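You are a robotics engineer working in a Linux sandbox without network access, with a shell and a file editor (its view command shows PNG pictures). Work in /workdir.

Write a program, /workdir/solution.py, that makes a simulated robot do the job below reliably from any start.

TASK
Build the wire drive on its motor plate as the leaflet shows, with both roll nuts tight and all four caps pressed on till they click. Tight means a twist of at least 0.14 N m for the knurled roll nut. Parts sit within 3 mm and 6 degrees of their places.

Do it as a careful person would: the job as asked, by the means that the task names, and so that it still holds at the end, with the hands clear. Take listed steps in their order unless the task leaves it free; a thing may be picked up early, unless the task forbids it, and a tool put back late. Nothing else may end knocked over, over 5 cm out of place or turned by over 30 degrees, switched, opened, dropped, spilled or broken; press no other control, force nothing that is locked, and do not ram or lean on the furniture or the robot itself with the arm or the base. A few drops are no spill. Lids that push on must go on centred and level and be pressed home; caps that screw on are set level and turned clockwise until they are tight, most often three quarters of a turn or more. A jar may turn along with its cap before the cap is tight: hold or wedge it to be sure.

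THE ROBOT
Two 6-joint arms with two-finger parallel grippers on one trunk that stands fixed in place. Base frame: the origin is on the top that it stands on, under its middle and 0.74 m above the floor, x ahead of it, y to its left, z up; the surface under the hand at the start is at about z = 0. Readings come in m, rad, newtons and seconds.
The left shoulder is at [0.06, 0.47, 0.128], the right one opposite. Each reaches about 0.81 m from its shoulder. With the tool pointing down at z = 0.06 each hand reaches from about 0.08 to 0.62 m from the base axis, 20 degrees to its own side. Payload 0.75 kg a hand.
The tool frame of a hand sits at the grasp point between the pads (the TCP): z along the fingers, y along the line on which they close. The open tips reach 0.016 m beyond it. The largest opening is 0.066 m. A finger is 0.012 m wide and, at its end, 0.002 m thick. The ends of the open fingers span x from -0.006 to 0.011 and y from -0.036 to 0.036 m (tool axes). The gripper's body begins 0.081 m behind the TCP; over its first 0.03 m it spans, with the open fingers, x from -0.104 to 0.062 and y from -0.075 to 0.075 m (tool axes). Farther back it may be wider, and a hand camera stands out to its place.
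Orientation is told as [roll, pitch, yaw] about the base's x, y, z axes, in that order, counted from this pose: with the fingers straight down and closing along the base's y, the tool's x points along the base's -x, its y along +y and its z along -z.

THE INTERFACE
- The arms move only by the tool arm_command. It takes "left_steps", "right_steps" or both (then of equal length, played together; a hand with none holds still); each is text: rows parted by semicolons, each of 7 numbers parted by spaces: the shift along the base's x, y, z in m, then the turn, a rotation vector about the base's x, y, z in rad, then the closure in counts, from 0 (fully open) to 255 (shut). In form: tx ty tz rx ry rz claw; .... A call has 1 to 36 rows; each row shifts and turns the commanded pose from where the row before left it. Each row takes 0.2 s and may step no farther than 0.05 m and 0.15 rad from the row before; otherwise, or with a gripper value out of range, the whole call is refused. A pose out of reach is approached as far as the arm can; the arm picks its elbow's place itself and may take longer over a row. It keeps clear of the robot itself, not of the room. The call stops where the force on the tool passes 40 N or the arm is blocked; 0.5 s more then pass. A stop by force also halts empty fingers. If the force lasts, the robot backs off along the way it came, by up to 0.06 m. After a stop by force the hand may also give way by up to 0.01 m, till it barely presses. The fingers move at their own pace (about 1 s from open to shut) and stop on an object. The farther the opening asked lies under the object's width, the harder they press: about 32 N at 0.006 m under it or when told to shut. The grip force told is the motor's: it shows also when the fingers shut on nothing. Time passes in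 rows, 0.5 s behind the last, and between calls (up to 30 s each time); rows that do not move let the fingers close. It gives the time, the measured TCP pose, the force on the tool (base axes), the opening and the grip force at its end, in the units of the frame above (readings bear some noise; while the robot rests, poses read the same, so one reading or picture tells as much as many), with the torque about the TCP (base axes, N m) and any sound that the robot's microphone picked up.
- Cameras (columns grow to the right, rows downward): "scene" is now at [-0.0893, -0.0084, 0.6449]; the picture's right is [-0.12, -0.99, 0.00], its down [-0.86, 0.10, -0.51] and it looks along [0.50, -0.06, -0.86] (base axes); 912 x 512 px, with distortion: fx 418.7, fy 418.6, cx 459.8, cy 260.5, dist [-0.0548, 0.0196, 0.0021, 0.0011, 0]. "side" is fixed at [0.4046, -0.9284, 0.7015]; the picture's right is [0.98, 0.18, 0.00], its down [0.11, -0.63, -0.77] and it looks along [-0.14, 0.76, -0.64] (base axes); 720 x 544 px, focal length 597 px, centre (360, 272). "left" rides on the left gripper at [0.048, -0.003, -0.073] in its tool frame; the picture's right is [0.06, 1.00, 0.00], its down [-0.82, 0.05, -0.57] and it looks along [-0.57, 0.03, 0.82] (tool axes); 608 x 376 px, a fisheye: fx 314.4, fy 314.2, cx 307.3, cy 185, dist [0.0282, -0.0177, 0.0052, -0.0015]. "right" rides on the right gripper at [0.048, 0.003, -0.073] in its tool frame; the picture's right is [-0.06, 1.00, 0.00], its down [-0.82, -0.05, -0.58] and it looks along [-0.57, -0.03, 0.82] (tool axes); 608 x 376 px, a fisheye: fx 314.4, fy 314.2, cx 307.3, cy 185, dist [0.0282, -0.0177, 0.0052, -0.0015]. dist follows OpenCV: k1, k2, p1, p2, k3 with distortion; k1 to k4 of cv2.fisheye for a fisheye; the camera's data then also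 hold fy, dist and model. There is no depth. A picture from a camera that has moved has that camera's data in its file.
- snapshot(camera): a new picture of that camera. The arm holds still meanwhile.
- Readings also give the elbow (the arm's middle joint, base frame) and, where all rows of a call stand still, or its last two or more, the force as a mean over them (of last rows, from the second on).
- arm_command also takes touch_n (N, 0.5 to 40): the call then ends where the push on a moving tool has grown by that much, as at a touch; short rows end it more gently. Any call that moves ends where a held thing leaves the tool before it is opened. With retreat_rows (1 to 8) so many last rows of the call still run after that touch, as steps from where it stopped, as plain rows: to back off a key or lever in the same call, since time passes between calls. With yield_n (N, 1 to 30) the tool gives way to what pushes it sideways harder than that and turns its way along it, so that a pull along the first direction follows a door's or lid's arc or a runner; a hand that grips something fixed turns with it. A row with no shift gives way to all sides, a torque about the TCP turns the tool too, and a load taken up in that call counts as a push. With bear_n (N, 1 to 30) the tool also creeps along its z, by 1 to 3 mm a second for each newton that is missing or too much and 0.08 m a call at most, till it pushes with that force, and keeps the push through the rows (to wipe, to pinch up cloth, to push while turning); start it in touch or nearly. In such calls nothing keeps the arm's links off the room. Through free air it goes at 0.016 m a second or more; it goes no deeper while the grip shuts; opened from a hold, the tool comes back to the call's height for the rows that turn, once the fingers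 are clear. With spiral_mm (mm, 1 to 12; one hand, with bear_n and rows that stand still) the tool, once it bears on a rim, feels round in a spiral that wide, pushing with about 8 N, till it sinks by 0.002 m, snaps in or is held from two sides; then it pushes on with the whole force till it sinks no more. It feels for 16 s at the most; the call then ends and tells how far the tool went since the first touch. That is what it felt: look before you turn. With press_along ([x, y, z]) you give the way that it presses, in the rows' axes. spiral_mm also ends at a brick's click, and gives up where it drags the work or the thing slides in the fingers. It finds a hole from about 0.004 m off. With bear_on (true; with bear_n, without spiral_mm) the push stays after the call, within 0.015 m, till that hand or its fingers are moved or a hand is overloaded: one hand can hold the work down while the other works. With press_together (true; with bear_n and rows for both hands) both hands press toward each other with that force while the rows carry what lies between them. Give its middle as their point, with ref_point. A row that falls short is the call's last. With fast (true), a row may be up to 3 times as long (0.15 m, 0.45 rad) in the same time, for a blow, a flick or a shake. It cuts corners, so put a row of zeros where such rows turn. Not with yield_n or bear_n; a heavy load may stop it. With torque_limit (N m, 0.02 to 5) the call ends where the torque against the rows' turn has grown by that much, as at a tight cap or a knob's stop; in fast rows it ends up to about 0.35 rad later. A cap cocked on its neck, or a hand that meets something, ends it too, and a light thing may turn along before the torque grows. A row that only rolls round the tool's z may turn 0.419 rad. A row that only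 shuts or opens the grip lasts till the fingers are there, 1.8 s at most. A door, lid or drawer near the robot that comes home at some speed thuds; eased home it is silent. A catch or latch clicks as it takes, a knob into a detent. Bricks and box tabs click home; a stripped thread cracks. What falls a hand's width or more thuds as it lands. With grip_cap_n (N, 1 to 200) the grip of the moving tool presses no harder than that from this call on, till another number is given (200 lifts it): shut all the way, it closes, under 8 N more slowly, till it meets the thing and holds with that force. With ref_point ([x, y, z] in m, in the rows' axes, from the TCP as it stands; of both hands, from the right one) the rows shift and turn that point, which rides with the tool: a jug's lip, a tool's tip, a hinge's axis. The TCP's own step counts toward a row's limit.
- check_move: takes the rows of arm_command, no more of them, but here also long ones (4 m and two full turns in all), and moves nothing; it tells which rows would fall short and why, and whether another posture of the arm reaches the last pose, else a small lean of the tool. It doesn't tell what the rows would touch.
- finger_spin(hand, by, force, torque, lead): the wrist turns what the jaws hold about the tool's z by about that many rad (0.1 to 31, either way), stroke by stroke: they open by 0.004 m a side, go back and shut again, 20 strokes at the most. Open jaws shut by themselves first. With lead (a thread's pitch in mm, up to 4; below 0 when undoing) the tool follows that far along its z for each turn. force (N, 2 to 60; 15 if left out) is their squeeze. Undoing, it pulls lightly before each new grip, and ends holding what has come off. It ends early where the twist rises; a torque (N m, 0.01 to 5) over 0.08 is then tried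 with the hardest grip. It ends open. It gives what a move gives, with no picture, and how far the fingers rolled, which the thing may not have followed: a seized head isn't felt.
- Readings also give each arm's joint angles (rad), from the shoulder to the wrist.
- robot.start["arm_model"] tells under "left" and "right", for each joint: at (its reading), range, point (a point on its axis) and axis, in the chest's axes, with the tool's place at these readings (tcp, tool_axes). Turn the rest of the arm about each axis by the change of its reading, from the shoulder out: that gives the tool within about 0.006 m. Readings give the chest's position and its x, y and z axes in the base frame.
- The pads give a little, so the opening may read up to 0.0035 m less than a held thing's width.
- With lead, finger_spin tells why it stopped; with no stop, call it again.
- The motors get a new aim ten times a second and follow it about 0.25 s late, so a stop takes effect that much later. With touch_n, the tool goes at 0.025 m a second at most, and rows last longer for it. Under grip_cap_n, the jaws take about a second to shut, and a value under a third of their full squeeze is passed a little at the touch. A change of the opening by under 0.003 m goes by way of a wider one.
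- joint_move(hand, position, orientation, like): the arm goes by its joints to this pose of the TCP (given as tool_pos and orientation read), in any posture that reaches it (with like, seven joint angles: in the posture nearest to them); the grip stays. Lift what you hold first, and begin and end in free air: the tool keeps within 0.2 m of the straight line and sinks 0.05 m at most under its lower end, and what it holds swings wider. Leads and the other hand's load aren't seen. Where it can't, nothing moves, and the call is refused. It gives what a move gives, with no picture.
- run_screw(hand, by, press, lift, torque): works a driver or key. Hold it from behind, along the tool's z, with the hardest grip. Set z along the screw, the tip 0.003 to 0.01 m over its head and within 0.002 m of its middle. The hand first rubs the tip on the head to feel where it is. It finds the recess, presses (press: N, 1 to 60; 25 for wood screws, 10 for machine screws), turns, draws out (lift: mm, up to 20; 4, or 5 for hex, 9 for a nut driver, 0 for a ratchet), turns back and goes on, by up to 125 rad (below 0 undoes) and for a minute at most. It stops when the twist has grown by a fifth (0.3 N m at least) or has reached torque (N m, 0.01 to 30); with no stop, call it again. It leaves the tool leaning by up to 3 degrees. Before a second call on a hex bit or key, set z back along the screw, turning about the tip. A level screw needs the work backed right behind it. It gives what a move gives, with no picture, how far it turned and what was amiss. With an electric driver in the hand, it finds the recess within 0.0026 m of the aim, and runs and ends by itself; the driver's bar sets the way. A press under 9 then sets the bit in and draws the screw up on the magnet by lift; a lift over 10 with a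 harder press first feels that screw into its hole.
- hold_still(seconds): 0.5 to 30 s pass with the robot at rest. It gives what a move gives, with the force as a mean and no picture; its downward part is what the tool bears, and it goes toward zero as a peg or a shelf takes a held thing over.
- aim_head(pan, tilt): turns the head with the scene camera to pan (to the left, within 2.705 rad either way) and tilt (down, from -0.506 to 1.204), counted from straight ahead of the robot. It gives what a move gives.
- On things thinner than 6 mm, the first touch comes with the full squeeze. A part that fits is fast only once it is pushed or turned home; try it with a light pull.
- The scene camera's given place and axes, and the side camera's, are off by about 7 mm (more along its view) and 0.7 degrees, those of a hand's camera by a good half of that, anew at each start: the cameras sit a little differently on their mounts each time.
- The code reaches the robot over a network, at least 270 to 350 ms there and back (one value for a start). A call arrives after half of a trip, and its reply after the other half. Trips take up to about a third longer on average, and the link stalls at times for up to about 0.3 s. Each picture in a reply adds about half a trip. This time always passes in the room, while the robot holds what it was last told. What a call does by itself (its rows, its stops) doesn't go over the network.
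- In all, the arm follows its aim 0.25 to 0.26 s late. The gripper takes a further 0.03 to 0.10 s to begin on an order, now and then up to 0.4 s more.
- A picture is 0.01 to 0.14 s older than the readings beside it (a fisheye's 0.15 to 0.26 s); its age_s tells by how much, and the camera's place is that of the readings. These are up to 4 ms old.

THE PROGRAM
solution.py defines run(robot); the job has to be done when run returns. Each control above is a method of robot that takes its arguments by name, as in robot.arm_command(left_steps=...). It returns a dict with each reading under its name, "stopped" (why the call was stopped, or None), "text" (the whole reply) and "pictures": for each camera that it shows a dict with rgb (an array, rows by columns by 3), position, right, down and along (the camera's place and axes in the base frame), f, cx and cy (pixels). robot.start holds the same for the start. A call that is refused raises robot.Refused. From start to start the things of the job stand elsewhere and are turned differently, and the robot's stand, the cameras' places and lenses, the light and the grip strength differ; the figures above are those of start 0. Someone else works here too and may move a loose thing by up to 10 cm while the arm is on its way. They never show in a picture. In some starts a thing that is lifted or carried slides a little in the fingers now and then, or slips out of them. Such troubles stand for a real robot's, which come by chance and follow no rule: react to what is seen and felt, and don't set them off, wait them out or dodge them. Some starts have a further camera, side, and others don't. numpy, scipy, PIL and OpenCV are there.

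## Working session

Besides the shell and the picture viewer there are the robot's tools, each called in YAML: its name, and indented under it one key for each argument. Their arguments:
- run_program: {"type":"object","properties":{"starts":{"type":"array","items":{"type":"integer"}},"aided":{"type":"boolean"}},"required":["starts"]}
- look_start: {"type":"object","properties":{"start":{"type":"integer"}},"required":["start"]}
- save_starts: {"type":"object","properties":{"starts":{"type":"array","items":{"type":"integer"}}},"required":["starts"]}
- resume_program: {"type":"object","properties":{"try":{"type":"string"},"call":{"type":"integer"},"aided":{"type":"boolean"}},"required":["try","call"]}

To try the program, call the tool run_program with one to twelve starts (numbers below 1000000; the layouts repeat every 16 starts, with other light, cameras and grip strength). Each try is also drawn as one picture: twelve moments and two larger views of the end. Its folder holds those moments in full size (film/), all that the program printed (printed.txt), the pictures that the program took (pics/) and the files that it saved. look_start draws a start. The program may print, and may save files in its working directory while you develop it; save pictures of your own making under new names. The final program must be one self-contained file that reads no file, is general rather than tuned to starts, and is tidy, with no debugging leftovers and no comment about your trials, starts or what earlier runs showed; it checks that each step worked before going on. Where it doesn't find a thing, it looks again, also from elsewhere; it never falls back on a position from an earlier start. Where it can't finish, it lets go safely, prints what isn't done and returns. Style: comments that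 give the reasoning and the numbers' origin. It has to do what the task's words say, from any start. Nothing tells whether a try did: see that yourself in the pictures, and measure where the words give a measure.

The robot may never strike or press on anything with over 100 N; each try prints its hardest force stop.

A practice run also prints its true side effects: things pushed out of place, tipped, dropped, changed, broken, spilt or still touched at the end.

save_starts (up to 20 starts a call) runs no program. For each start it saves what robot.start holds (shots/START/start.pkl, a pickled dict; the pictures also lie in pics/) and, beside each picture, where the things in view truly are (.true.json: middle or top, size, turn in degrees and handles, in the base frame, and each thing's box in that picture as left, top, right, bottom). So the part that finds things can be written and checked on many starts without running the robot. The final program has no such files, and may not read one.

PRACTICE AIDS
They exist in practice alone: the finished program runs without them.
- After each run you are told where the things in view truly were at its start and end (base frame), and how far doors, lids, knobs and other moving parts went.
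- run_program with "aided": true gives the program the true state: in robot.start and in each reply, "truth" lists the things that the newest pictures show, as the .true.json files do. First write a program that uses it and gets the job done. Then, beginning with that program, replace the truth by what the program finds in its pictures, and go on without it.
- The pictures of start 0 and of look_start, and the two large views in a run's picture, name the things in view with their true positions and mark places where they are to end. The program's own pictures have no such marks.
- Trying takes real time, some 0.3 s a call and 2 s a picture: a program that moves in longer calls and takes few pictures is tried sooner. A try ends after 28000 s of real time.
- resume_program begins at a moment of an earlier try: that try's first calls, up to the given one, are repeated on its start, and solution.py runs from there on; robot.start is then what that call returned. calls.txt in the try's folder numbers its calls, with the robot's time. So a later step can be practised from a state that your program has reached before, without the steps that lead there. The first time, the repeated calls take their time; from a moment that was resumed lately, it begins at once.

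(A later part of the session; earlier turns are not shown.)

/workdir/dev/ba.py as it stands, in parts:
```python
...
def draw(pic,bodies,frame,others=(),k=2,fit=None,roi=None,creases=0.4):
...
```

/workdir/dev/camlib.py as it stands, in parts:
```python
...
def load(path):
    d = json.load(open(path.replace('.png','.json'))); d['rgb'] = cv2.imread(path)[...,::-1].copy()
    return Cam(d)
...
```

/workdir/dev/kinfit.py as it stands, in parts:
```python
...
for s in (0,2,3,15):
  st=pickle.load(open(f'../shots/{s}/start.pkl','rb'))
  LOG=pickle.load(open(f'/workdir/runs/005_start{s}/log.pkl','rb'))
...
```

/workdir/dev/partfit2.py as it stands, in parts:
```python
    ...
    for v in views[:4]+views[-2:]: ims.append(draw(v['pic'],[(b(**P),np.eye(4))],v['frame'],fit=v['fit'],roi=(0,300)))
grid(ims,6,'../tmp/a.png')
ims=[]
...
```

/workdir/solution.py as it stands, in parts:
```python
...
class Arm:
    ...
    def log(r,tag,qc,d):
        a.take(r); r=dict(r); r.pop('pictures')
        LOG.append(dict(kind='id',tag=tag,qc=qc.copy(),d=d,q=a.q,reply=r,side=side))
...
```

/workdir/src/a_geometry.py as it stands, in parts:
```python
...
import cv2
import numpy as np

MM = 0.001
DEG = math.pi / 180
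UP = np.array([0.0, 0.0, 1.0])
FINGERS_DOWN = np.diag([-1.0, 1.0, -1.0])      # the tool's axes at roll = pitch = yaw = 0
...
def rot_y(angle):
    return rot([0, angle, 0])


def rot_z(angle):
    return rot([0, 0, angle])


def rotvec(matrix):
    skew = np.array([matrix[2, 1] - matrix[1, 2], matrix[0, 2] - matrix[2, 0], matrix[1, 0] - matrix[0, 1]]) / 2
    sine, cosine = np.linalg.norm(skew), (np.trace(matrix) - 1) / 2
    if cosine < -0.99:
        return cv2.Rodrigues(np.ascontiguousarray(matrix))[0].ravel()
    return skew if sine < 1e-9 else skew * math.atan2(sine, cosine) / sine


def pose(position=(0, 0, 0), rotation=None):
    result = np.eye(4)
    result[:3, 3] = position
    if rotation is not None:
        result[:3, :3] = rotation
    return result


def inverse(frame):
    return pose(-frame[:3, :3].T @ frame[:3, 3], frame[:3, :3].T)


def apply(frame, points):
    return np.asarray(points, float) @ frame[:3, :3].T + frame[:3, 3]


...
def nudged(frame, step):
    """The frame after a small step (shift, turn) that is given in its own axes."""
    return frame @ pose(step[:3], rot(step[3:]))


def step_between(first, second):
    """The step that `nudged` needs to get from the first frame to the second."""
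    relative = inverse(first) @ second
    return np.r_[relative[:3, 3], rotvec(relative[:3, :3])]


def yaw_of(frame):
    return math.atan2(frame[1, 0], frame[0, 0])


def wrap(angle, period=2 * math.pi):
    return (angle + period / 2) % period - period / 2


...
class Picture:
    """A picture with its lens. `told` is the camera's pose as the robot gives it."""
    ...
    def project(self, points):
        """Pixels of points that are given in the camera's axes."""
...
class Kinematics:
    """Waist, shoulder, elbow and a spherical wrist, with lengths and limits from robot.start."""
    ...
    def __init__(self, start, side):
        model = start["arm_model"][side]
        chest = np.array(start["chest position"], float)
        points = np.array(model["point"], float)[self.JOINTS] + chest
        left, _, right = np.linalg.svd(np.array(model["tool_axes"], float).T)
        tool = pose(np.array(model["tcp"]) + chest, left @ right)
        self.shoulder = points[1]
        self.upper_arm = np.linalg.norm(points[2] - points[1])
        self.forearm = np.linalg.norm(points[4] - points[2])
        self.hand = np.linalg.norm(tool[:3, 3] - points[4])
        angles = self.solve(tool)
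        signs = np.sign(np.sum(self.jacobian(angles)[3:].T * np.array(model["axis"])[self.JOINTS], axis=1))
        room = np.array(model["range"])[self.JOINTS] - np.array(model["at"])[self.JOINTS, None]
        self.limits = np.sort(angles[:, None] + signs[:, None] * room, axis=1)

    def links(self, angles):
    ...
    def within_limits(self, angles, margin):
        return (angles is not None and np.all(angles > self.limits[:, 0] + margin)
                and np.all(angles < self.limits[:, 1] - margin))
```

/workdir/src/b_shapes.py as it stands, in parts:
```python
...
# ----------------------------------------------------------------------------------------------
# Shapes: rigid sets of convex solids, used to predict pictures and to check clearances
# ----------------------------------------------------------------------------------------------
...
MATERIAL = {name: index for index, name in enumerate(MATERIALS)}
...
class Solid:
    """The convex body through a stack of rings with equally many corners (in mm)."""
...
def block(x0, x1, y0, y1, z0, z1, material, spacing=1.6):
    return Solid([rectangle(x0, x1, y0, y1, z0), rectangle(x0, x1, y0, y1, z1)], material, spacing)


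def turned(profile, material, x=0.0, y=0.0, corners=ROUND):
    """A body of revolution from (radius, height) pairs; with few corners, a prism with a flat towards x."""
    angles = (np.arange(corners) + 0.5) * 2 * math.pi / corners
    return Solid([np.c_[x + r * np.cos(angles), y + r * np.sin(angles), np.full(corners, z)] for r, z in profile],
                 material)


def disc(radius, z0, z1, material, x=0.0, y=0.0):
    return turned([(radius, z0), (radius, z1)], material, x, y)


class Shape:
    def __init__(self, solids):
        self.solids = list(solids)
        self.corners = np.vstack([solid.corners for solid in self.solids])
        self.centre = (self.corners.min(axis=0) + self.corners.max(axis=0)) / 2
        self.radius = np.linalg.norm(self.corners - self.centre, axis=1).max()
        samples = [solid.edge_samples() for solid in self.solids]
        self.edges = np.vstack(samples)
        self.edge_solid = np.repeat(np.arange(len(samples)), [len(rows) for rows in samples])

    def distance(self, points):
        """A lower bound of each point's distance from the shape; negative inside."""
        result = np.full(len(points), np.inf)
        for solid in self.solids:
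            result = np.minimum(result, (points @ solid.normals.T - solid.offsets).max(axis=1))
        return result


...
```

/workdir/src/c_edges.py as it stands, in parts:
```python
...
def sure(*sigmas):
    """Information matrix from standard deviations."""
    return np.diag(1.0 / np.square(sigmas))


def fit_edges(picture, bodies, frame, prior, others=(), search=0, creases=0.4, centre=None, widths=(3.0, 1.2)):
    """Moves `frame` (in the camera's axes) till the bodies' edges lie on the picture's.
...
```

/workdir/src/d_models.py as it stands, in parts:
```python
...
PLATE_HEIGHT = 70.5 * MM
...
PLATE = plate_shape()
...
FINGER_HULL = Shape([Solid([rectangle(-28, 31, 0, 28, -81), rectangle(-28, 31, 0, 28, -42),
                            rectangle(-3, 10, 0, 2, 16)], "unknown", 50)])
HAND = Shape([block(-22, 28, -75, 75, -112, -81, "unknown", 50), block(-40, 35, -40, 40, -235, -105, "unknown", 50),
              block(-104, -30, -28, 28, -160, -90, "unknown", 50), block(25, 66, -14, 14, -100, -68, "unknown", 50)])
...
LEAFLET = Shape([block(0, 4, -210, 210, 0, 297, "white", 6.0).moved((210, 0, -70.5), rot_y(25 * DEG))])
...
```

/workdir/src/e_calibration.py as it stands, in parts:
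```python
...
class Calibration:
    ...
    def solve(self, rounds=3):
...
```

```bash
cd /workdir; python3 - <<'E'
import re
s=open('src/a_geometry.py').read()
s=s.replace('''        signs = np.sign(np.sum(self.jacobian(angles)[3:].T * np.array(model["axis"])[self.JOINTS], axis=1))
        room = np.array(model["range"])[self.JOINTS] - np.array(model["at"])[self.JOINTS, None]
        self.limits = np.sort(angles[:, None] + signs[:, None] * room, axis=1)
''','''        self.signs = np.sign(np.sum(self.jacobian(angles)[3:].T * np.array(model["axis"])[self.JOINTS], axis=1))
        self.zero = angles - self.signs * np.array(model["at"])[self.JOINTS]
        self.limits = np.sort([self.from_readings(end) for end in np.transpose(model["range"])], axis=0).T

    def from_readings(self, readings):
        return self.zero + self.signs * np.array(readings, float)[self.JOINTS]
''')
open('src/a_geometry.py','w').write(s)
s=open('src/b_shapes.py').read()
s=s.replace('''        self.edge_solid = np.repeat(np.arange(len(samples)), [len(rows) for rows in samples])
''','''        self.edge_solid = np.repeat(np.arange(len(samples)), [len(rows) for rows in samples])
        points = np.vstack([self.corners, self.edges[:, :3]])
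        self.cloud = points[np.unique(np.rint(points / (2.5 * MM)), axis=0, return_index=True)[1]]
''')
open('src/b_shapes.py','w').write(s)
E
cat > src/f_arm.py <<'E'
from e_calibration import *


# ----------------------------------------------------------------------------------------------
# One arm
# ----------------------------------------------------------------------------------------------

class Setback(Exception):
    """A step went wrong in a way that another attempt may mend."""


class Arm:
    """Moves an arm by true poses, making up for the errors of its readings and for its soft, sticky joints."""

    OPEN = 66 * MM
    STIFFNESS = np.array([43, 265, 227, 78, 37, 10.4])     # N m / rad of the servos

    def __init__(self, robot, side):
        self.robot, self.side = robot, side
        self.kinematics = Kinematics(robot.start, side)
        self.errors, self.doubt = np.zeros(12), np.diag(Calibration.PRIOR ** 2)
        self.take(robot.start)
        self.told_mount = inverse(self.tool) @ Picture(robot.start["pictures"][side]).told
        self.opening = self.OPEN               # as commanded; `width` is what is read
        self.aim = None                        # the joint angles that the servos are told, where known
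        self.aim_is_exact = False
        self.sense = np.zeros(6, int)          # the way each joint last turned
        self.habit = np.zeros((3, 6))          # lag beyond the rule, for each sense

    def take(self, reply):
        self.readings = reply[self.side + "_joint angles"]
        self.angles = self.kinematics.from_readings(self.readings)
        self.width = reply[self.side + "_gripper_width"]
        self.force = np.array(reply[self.side + "_wrist_force"], float)
        self.moment = np.array(reply[self.side + "_moment"], float)
        return reply

    @property
    def mount(self):
        return nudged(self.told_mount, self.errors[6:])

    @property
    def tool(self):
        return self.tool_at(self.angles)

    def tool_at(self, angles):
        return self.kinematics.tool(angles + self.errors[:6])

    def angles_for(self, tool, margin=0.03):
        """What the joints read at a true pose; None where the arm can't get there."""
        angles = self.kinematics.solve(tool)
        if angles is None:
            return None
        angles = wrap(angles - self.errors[:6])
        # The robot won't straighten the elbow to under 0.15 rad, and a straight wrist would spin the forearm.
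        bent = min(angles[2], angles[4]) > 0.2 + margin
        return angles if bent and self.kinematics.within_limits(angles, margin) else None

    def lag(self, angles, sense):
        """Reading minus aim at rest: the sag under the arm's weight, less the friction's play (both measured)."""
        links = self.kinematics.links(angles)
        outward = np.array([math.cos(angles[0]), math.sin(angles[0]), 0])
        elbow, wrist, tip = ((links[i][:3, 3] - links[0][:3, 3]) @ outward for i in (2, 4, 6))
        sag = np.array([0, 37 * wrist, 28 * (wrist - elbow), 0, 2 + 150 * (tip - wrist), 0])
        play = np.array([3, 1.5 + 25 * wrist, 7.5, 4, 3.5, 2.7])
        return (sag - sense * play) * 1e-3 + self.habit[sense, np.arange(6)]

    def lose_aim(self):
        """After a stop, or a call that moves the arm by itself, the commanded pose can only be guessed."""
        self.sense = np.zeros(6, int)
        self.aim, self.aim_is_exact = self.angles - self.lag(self.angles, self.sense), False

    def renew_aim(self):
        """Rows count from the commanded pose; joint_move sets that outright. For free air only."""
        self.lose_aim()
        tool = self.kinematics.tool(self.aim)
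        turn = tool[:3, :3] @ FINGERS_DOWN
        orientation = [math.atan2(turn[2, 1], turn[2, 2]), -math.asin(turn[2, 0]), yaw_of(turn)]
        try:
            reply = self.robot.joint_move(hand=self.side, position=tool[:3, 3].tolist(), orientation=orientation,
                                          like=self.readings)
        except self.robot.Refused as refusal:
            log("joint_move refused", refusal)  # dev
            return
        self.aim_is_exact = not self.take(reply)["stopped"]

    def send(self, aims, **options):
        """Commands a row for each aim (more where a step is too long). A stop is a setback."""
        rows, last = [], self.kinematics.tool(self.aim)
        claw = 255 * (1 - min(self.opening / self.OPEN, 1.0))
        for aim in aims:
            tool = self.kinematics.tool(aim)
            step = np.r_[tool[:3, 3] - last[:3, 3], rotvec(tool[:3, :3] @ last[:3, :3].T)]
            count = 1 + int(max(np.linalg.norm(step[:3]) / 0.049, np.linalg.norm(step[3:]) / 0.149))
            rows += [" ".join("%.6f" % value for value in step / count) + " %.0f" % claw] * count
            last = tool
        self.aim, heard = aims[-1], ""
        for first in range(0, len(rows), 36):
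            steps = {self.side + "_steps": "; ".join(rows[first:first + 36])}
            reply = self.take(self.robot.arm_command(**steps, **options))
            heard += reply["text"]
            if reply["stopped"]:
                self.lose_aim()
                raise Setback("the %s arm stopped: %s" % (self.side, reply["stopped"]))
        return heard

    def aims_along(self, path, pushes=0.0):
        """The aims that take the joints through `path`, while the tool pushes down by so many newtons."""
        aims, settled, self.sense = [], self.angles.copy(), np.zeros(6, int)
        for angles, push in zip(path, np.broadcast_to(pushes, len(path))):
            turning = np.abs(angles - settled) > 0.0007        # half a step of the encoders
            self.sense[turning] = np.sign(angles - settled)[turning]
            settled[turning] = angles[turning]
            strain = -push * self.kinematics.jacobian(angles + self.errors[:6])[2] / self.STIFFNESS
            if push:
                self.sense[1:3] = np.sign(strain[1:3])
            aims.append(settled - self.lag(settled, self.sense) + strain)
        return aims

    def follow(self, path):
        """Goes through joint angles in free air, and learns from where the joints come to rest."""
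        self.send(self.aims_along(path))
        if self.aim_is_exact:
            surprise = self.angles - self.aim - self.lag(self.angles, self.sense)
            log("   follow", len(path), self.sense, np.round(surprise * 1000, 1), np.round((self.tool - self.tool_at(path[-1]))[:3, 3] * 1000, 1), level=2)  # dev
            if np.abs(surprise).max() > 0.03:
                self.lose_aim()
                raise Setback("the %s arm fell short" % self.side)
            self.habit[self.sense, np.arange(6)] += 0.35 * np.clip(surprise, -0.004, 0.004) * (self.sense != 0)

    def line(self, goal, pace, start=None, least=4):
        """Joint angles along the straight line to a pose, `pace` metres apart."""
        start = self.tool if start is None else start
        step = step_between(start, goal)
        count = max(least, math.ceil(np.linalg.norm(step[:3]) / pace), math.ceil(np.linalg.norm(step[3:]) / 0.12))
        path = [self.angles_for(nudged(start, step * (i + 1) / count), 0.0) for i in range(count)]
        if any(angles is None for angles in path):
            raise Setback("out of the %s arm's reach" % self.side)
        return path

    def go(self, goal, pace=12 * MM):
        self.follow(eased(self.angles, self.line(goal, pace, least=2)))

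    def trim(self, goal, point, tolerance=0.4 * MM):
        """Brings a point (tool axes) over its place in `goal` by waist and wrist alone, which stick the least."""
        for _ in range(3):
            tool = self.tool
            gap = apply(goal, point) - apply(tool, point)
            if np.linalg.norm(gap[:2]) < tolerance:
                return
            jacobian = self.kinematics.jacobian(self.angles + self.errors[:6])
            slopes = jacobian[:3] + np.cross(jacobian[3:].T, tool[:3, :3] @ point).T
            change = np.zeros(6)
            change[[0, 4]] = np.linalg.solve(slopes[:2, [0, 4]], gap[:2])
            self.follow([self.angles + change * share for share in (0.6, 0.9, 1.0)])

    def set_opening(self, opening):
        self.opening = opening
        self.send(self.aims_along([self.angles]))


def eased(start, path):
    """The path with its last step taken ever more slowly, so that no joint coasts past its aim."""
    before = path[-2] if len(path) > 1 else start
    return path[:-1] + [before + (path[-1] - before) * share for share in (0.55, 0.85, 1.0)]
E
cat > src/g_bench.py <<'E'
from f_arm import *


# ----------------------------------------------------------------------------------------------
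# What is where, and the room that the hand has
# ----------------------------------------------------------------------------------------------

def grid(*axes):
    return np.stack(np.meshgrid(*axes, indexing="ij"), -1).reshape(-1, len(axes))


# The robot's own parts on the table: the head's post, which leans backwards, and an arm's foot and turret.
POST = Shape([disc(50, 0, 25, "unknown"), disc(38, 0, 75, "unknown"),
              Solid([turned([(24, 0), (24, 1)], "unknown", x).rings[0] / MM + (0, 0, z) for x, z in ((0, 0), (-30, 400))],
                    "unknown", 12)])
FOOT = Shape([turned([(110, 0), (110, 22)], "unknown", corners=8), disc(72, 0, 80, "unknown"),
              disc(58, 80, 160, "unknown"), block(-195, -60, -50, 50, 0, 80, "unknown", 8)])


class Bench:
    """The plate, the parts that are fitted on it (kind, seat) and those that lie about."""

    def __init__(self, arms):
        self.plate = None
        self.fitted, self.loose = [], []
        self.robot_bodies = [(POST, np.eye(4))] + [(FOOT, pose((*arm.kinematics.shoulder[:2], 0))) for arm in arms]
        # Points on the large flat faces and on the stand under the plate, which edges alone don't cover.
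        card = grid([0], np.arange(-0.21, 0.211, 0.01), np.arange(0, 0.3, 0.01))
        self.faces = np.vstack([apply(pose((0.21, 0, -PLATE_HEIGHT), rot_y(25 * DEG)), card),
                                grid(np.linspace(-0.056, 0.086, 19), np.linspace(-0.106, 0.106, 27), [0]),
                                grid([-0.056, 0.086], np.linspace(-0.106, 0.106, 27), np.arange(-0.06, 0, 0.01)),
                                grid(np.linspace(-0.056, 0.086, 19), [-0.106, 0.106], np.arange(-0.06, 0, 0.01))])

    def assembly(self):
        """The plate with what is fitted, in the plate's frame."""
        return [(PLATE, np.eye(4))] + [(kind.shape, seat) for kind, seat in self.fitted]

    def bodies(self, but=None):
        return ([(shape, self.plate.frame @ at) for shape, at in self.assembly() + [(LEAFLET, np.eye(4))]]
                + [(part.kind.shape, part.frame) for part in self.loose if part is not but] + self.robot_bodies)

    def room(self, but=None):
        return Room(np.vstack([apply(at, shape.cloud) for shape, at in self.bodies(but)]
                              + [apply(self.plate.frame, self.faces)]))


class Room:
    """Tells how far the hand stays from a cloud of points on everything that it must not touch."""

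    AMPLE = 30 * MM

    def __init__(self, points):
        self.points, self.tree = points, cKDTree(points)

    def around(self, position, radius=0.3):
        near = np.linalg.norm(self.points[:, :2] - position[:2], axis=1) < radius
        return Room(np.vstack([self.points[near], [9.0, 9.0, 9.0]]))

    def gaps(self, tool, opening):
        """The least distance of the fingers, and of the rest of the hand; `AMPLE` at most."""
        local = (self.points - tool[:3, 3]) @ tool[:3, :3]
        local = local[(local[:, 2] < 0.016 + self.AMPLE) & (np.abs(local[:, 1]) < 0.075 + self.AMPLE)
                      & (np.abs(local[:, 0] + 0.02) < 0.085 + self.AMPLE)]
        hand = HAND.distance(local[local[:, 2] < self.AMPLE - 0.068]).min(initial=self.AMPLE)
        local[:, 1] = np.abs(local[:, 1]) - opening / 2
        return (FINGER_HULL.distance(local).min(initial=self.AMPLE),
                min(hand, apply(tool, HAND.corners)[:, 2].min(), apply(tool, FINGER_HULL.corners[:8])[:, 2].min()))

    def gap_of(self, shape, frame):
        return min(self.AMPLE, self.tree.query(apply(frame, shape.cloud[::4]), distance_upper_bound=self.AMPLE)[0].min())
E
sed -i 's/^import numpy as np$/import numpy as np\nfrom scipy.spatial import cKDTree/' src/a_geometry.py
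cat > dev/t_plate.py <<'E'
from ba import *
from g_bench import *
import time
def from_above(picture, camera, height, xs, ys):
    pixels = picture.project(apply(inverse(camera), grid(xs, ys, [height]))).reshape(len(xs), len(ys), 2)
    return cv2.remap(picture.rgb, pixels.astype(np.float32), None, cv2.INTER_LINEAR, borderMode=cv2.BORDER_REPLICATE)
def find_plate(picture):
    cell=3*MM
    xs, ys = np.arange(-0.05, 0.7, cell), np.arange(-0.5, 0.5, cell)
    image = cv2.GaussianBlur(np.log(from_above(picture, picture.told, PLATE_HEIGHT+5*MM, xs, ys)[..., 2] + np.float32(15)), (0, 0), 1.0)
    span = np.arange(-50, 51) * cell
    points = grid(span, span, [0.0])
    black = Shape([s for s in PLATE.solids if s.material == MATERIAL["black"]]).distance(points + 0.5*MM*UP) < 2*MM
    rim = Shape(PLATE.solids[:1]).distance(points - 3*MM*UP)
    pattern = np.where(black, -2.0, np.where(rim < 0, 0, 0.5)); inside = rim < 12*MM
    pattern = ((pattern - pattern[inside].mean()) * inside).reshape(101, 101).astype(np.float32); inside=inside.reshape(101,101).astype(np.float32)
    guesses = []
    for yaw in range(-90, 91, 4):
        M=cv2.getRotationMatrix2D((50, 50), yaw, 1)
        t = cv2.warpAffine(pattern, M, (101, 101)); m = cv2.warpAffine(inside, M, (101, 101))
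        sc = np.nan_to_num(cv2.matchTemplate(image, t, cv2.TM_CCOEFF_NORMED, mask=m),posinf=0)
        i, j = np.unravel_index(sc.argmax(), sc.shape)
        guesses.append((sc.max(), pose((xs[i + 50], ys[j + 50], PLATE_HEIGHT), rot_z(yaw * DEG))))
    guesses.sort(key=lambda g: -g[0])
    fits=[fit_edges(picture, [(PLATE, np.eye(4))], inverse(picture.told) @ g, sure(.02, .02, .007, .012, .012, .1), search=6) for _, g in guesses[:5]]
    f=max(fits,key=lambda f:f.score); return f,guesses[0][0],fits.index(f)
import plot
ims=[]
for s in range(16):
    st=pickle.load(open(f'../shots/{s}/start.pkl','rb')); pic=Picture(st['pictures']['scene']); t=time.time()
    f,g,i=find_plate(pic); W=pic.told@f.frame
    L=fit_edges(pic,[(LEAFLET,np.eye(4))],f.frame,sure(.03,.03,.0005,.001,.001,.02),search=20,widths=(6,3,1.5))
    print(s,'%.2f %d %.2f %.1fs'%(g,i,f.score,time.time()-t),W[:3,3],'%.1f'%(yaw_of(W)/DEG),'leaf %.2f'%L.score,np.round(step_between(f.frame,L.frame)*1000)[[0,1,5]], 'side' in st['pictures'])
    im=draw(pic,[(PLATE,np.eye(4)),(LEAFLET,np.eye(4))],f.frame,k=0.66)
    for sh,at in [(POST,np.eye(4)),(FOOT,pose((.06,.47,0))),(FOOT,pose((.06,-.47,0)))]:
        for so in sh.solids: cv2.polylines(im,[(cv2.convexHull(pic.project(apply(inverse(pic.told)@at,so.corners)).astype('f4'))*.66).astype('i4')],True,(0,0,255))
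    ims.append(im)
plot.grid(ims[1:10],3,'../tmp/a.png')
E
cd dev; python3 t_plate.py
```

```text
0 0.59 0 0.71 1.3s [ 0.289 -0.094  0.074] -0.4 leaf 0.66 [-8.  2. 16.] True
1 0.62 1 0.70 1.5s [0.317 0.149 0.082] -0.0 leaf 0.91 [-13.   1.  -1.] True
2 0.65 0 0.72 2.0s [0.315 0.057 0.053] 0.4 leaf 0.84 [-13.   1.   0.] True
3 0.62 0 0.73 1.6s [ 0.272 -0.002  0.071] -0.0 leaf 0.59 [ -8. -22.  38.] True
4 0.70 0 0.72 1.5s [ 0.326 -0.058  0.075] -0.2 leaf 0.81 [-14.  -1.   2.] True
5 0.43 0 0.63 1.7s [ 0.179 -0.152  0.077] 0.4 leaf 0.48 [-10.  41.  13.] True
6 0.60 0 0.71 2.1s [ 0.321 -0.153  0.075] 0.6 leaf 0.62 [-14.   8.  42.] True
7 0.59 1 0.71 1.5s [ 0.278 -0.102  0.065] 0.4 leaf 0.85 [ -6. -12. -23.] True
8 0.71 0 0.69 1.9s [ 0.328 -0.042  0.065] -0.4 leaf 0.51 [ -9.  27. -44.] True
9 0.59 0 0.73 1.4s [ 0.33  -0.139  0.068] 0.5 leaf 0.50 [-7. 11. 18.] True
10 0.53 1 0.67 1.6s [ 0.27  -0.091  0.068] 0.3 leaf 0.88 [  8. -14.  27.] True
11 0.67 1 0.71 2.0s [ 0.327 -0.059  0.062] -0.7 leaf 0.69 [-10.   6.   5.] True
12 0.57 0 0.71 3.0s [ 0.268 -0.147  0.066] 0.6 leaf 0.57 [-7. -6.  5.] True
13 0.70 1 0.72 1.6s [ 0.277 -0.004  0.066] -0.0 leaf 0.64 [ -2. -25.  12.] True
14 0.66 0 0.69 1.5s [ 0.332 -0.053  0.078] 0.4 leaf 0.53 [-10.  29. -41.] True
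15 0.68 0 0.66 1.3s [0.335 0.056 0.084] 0.1 leaf 0.83 [ -8. -11.  79.] True
```

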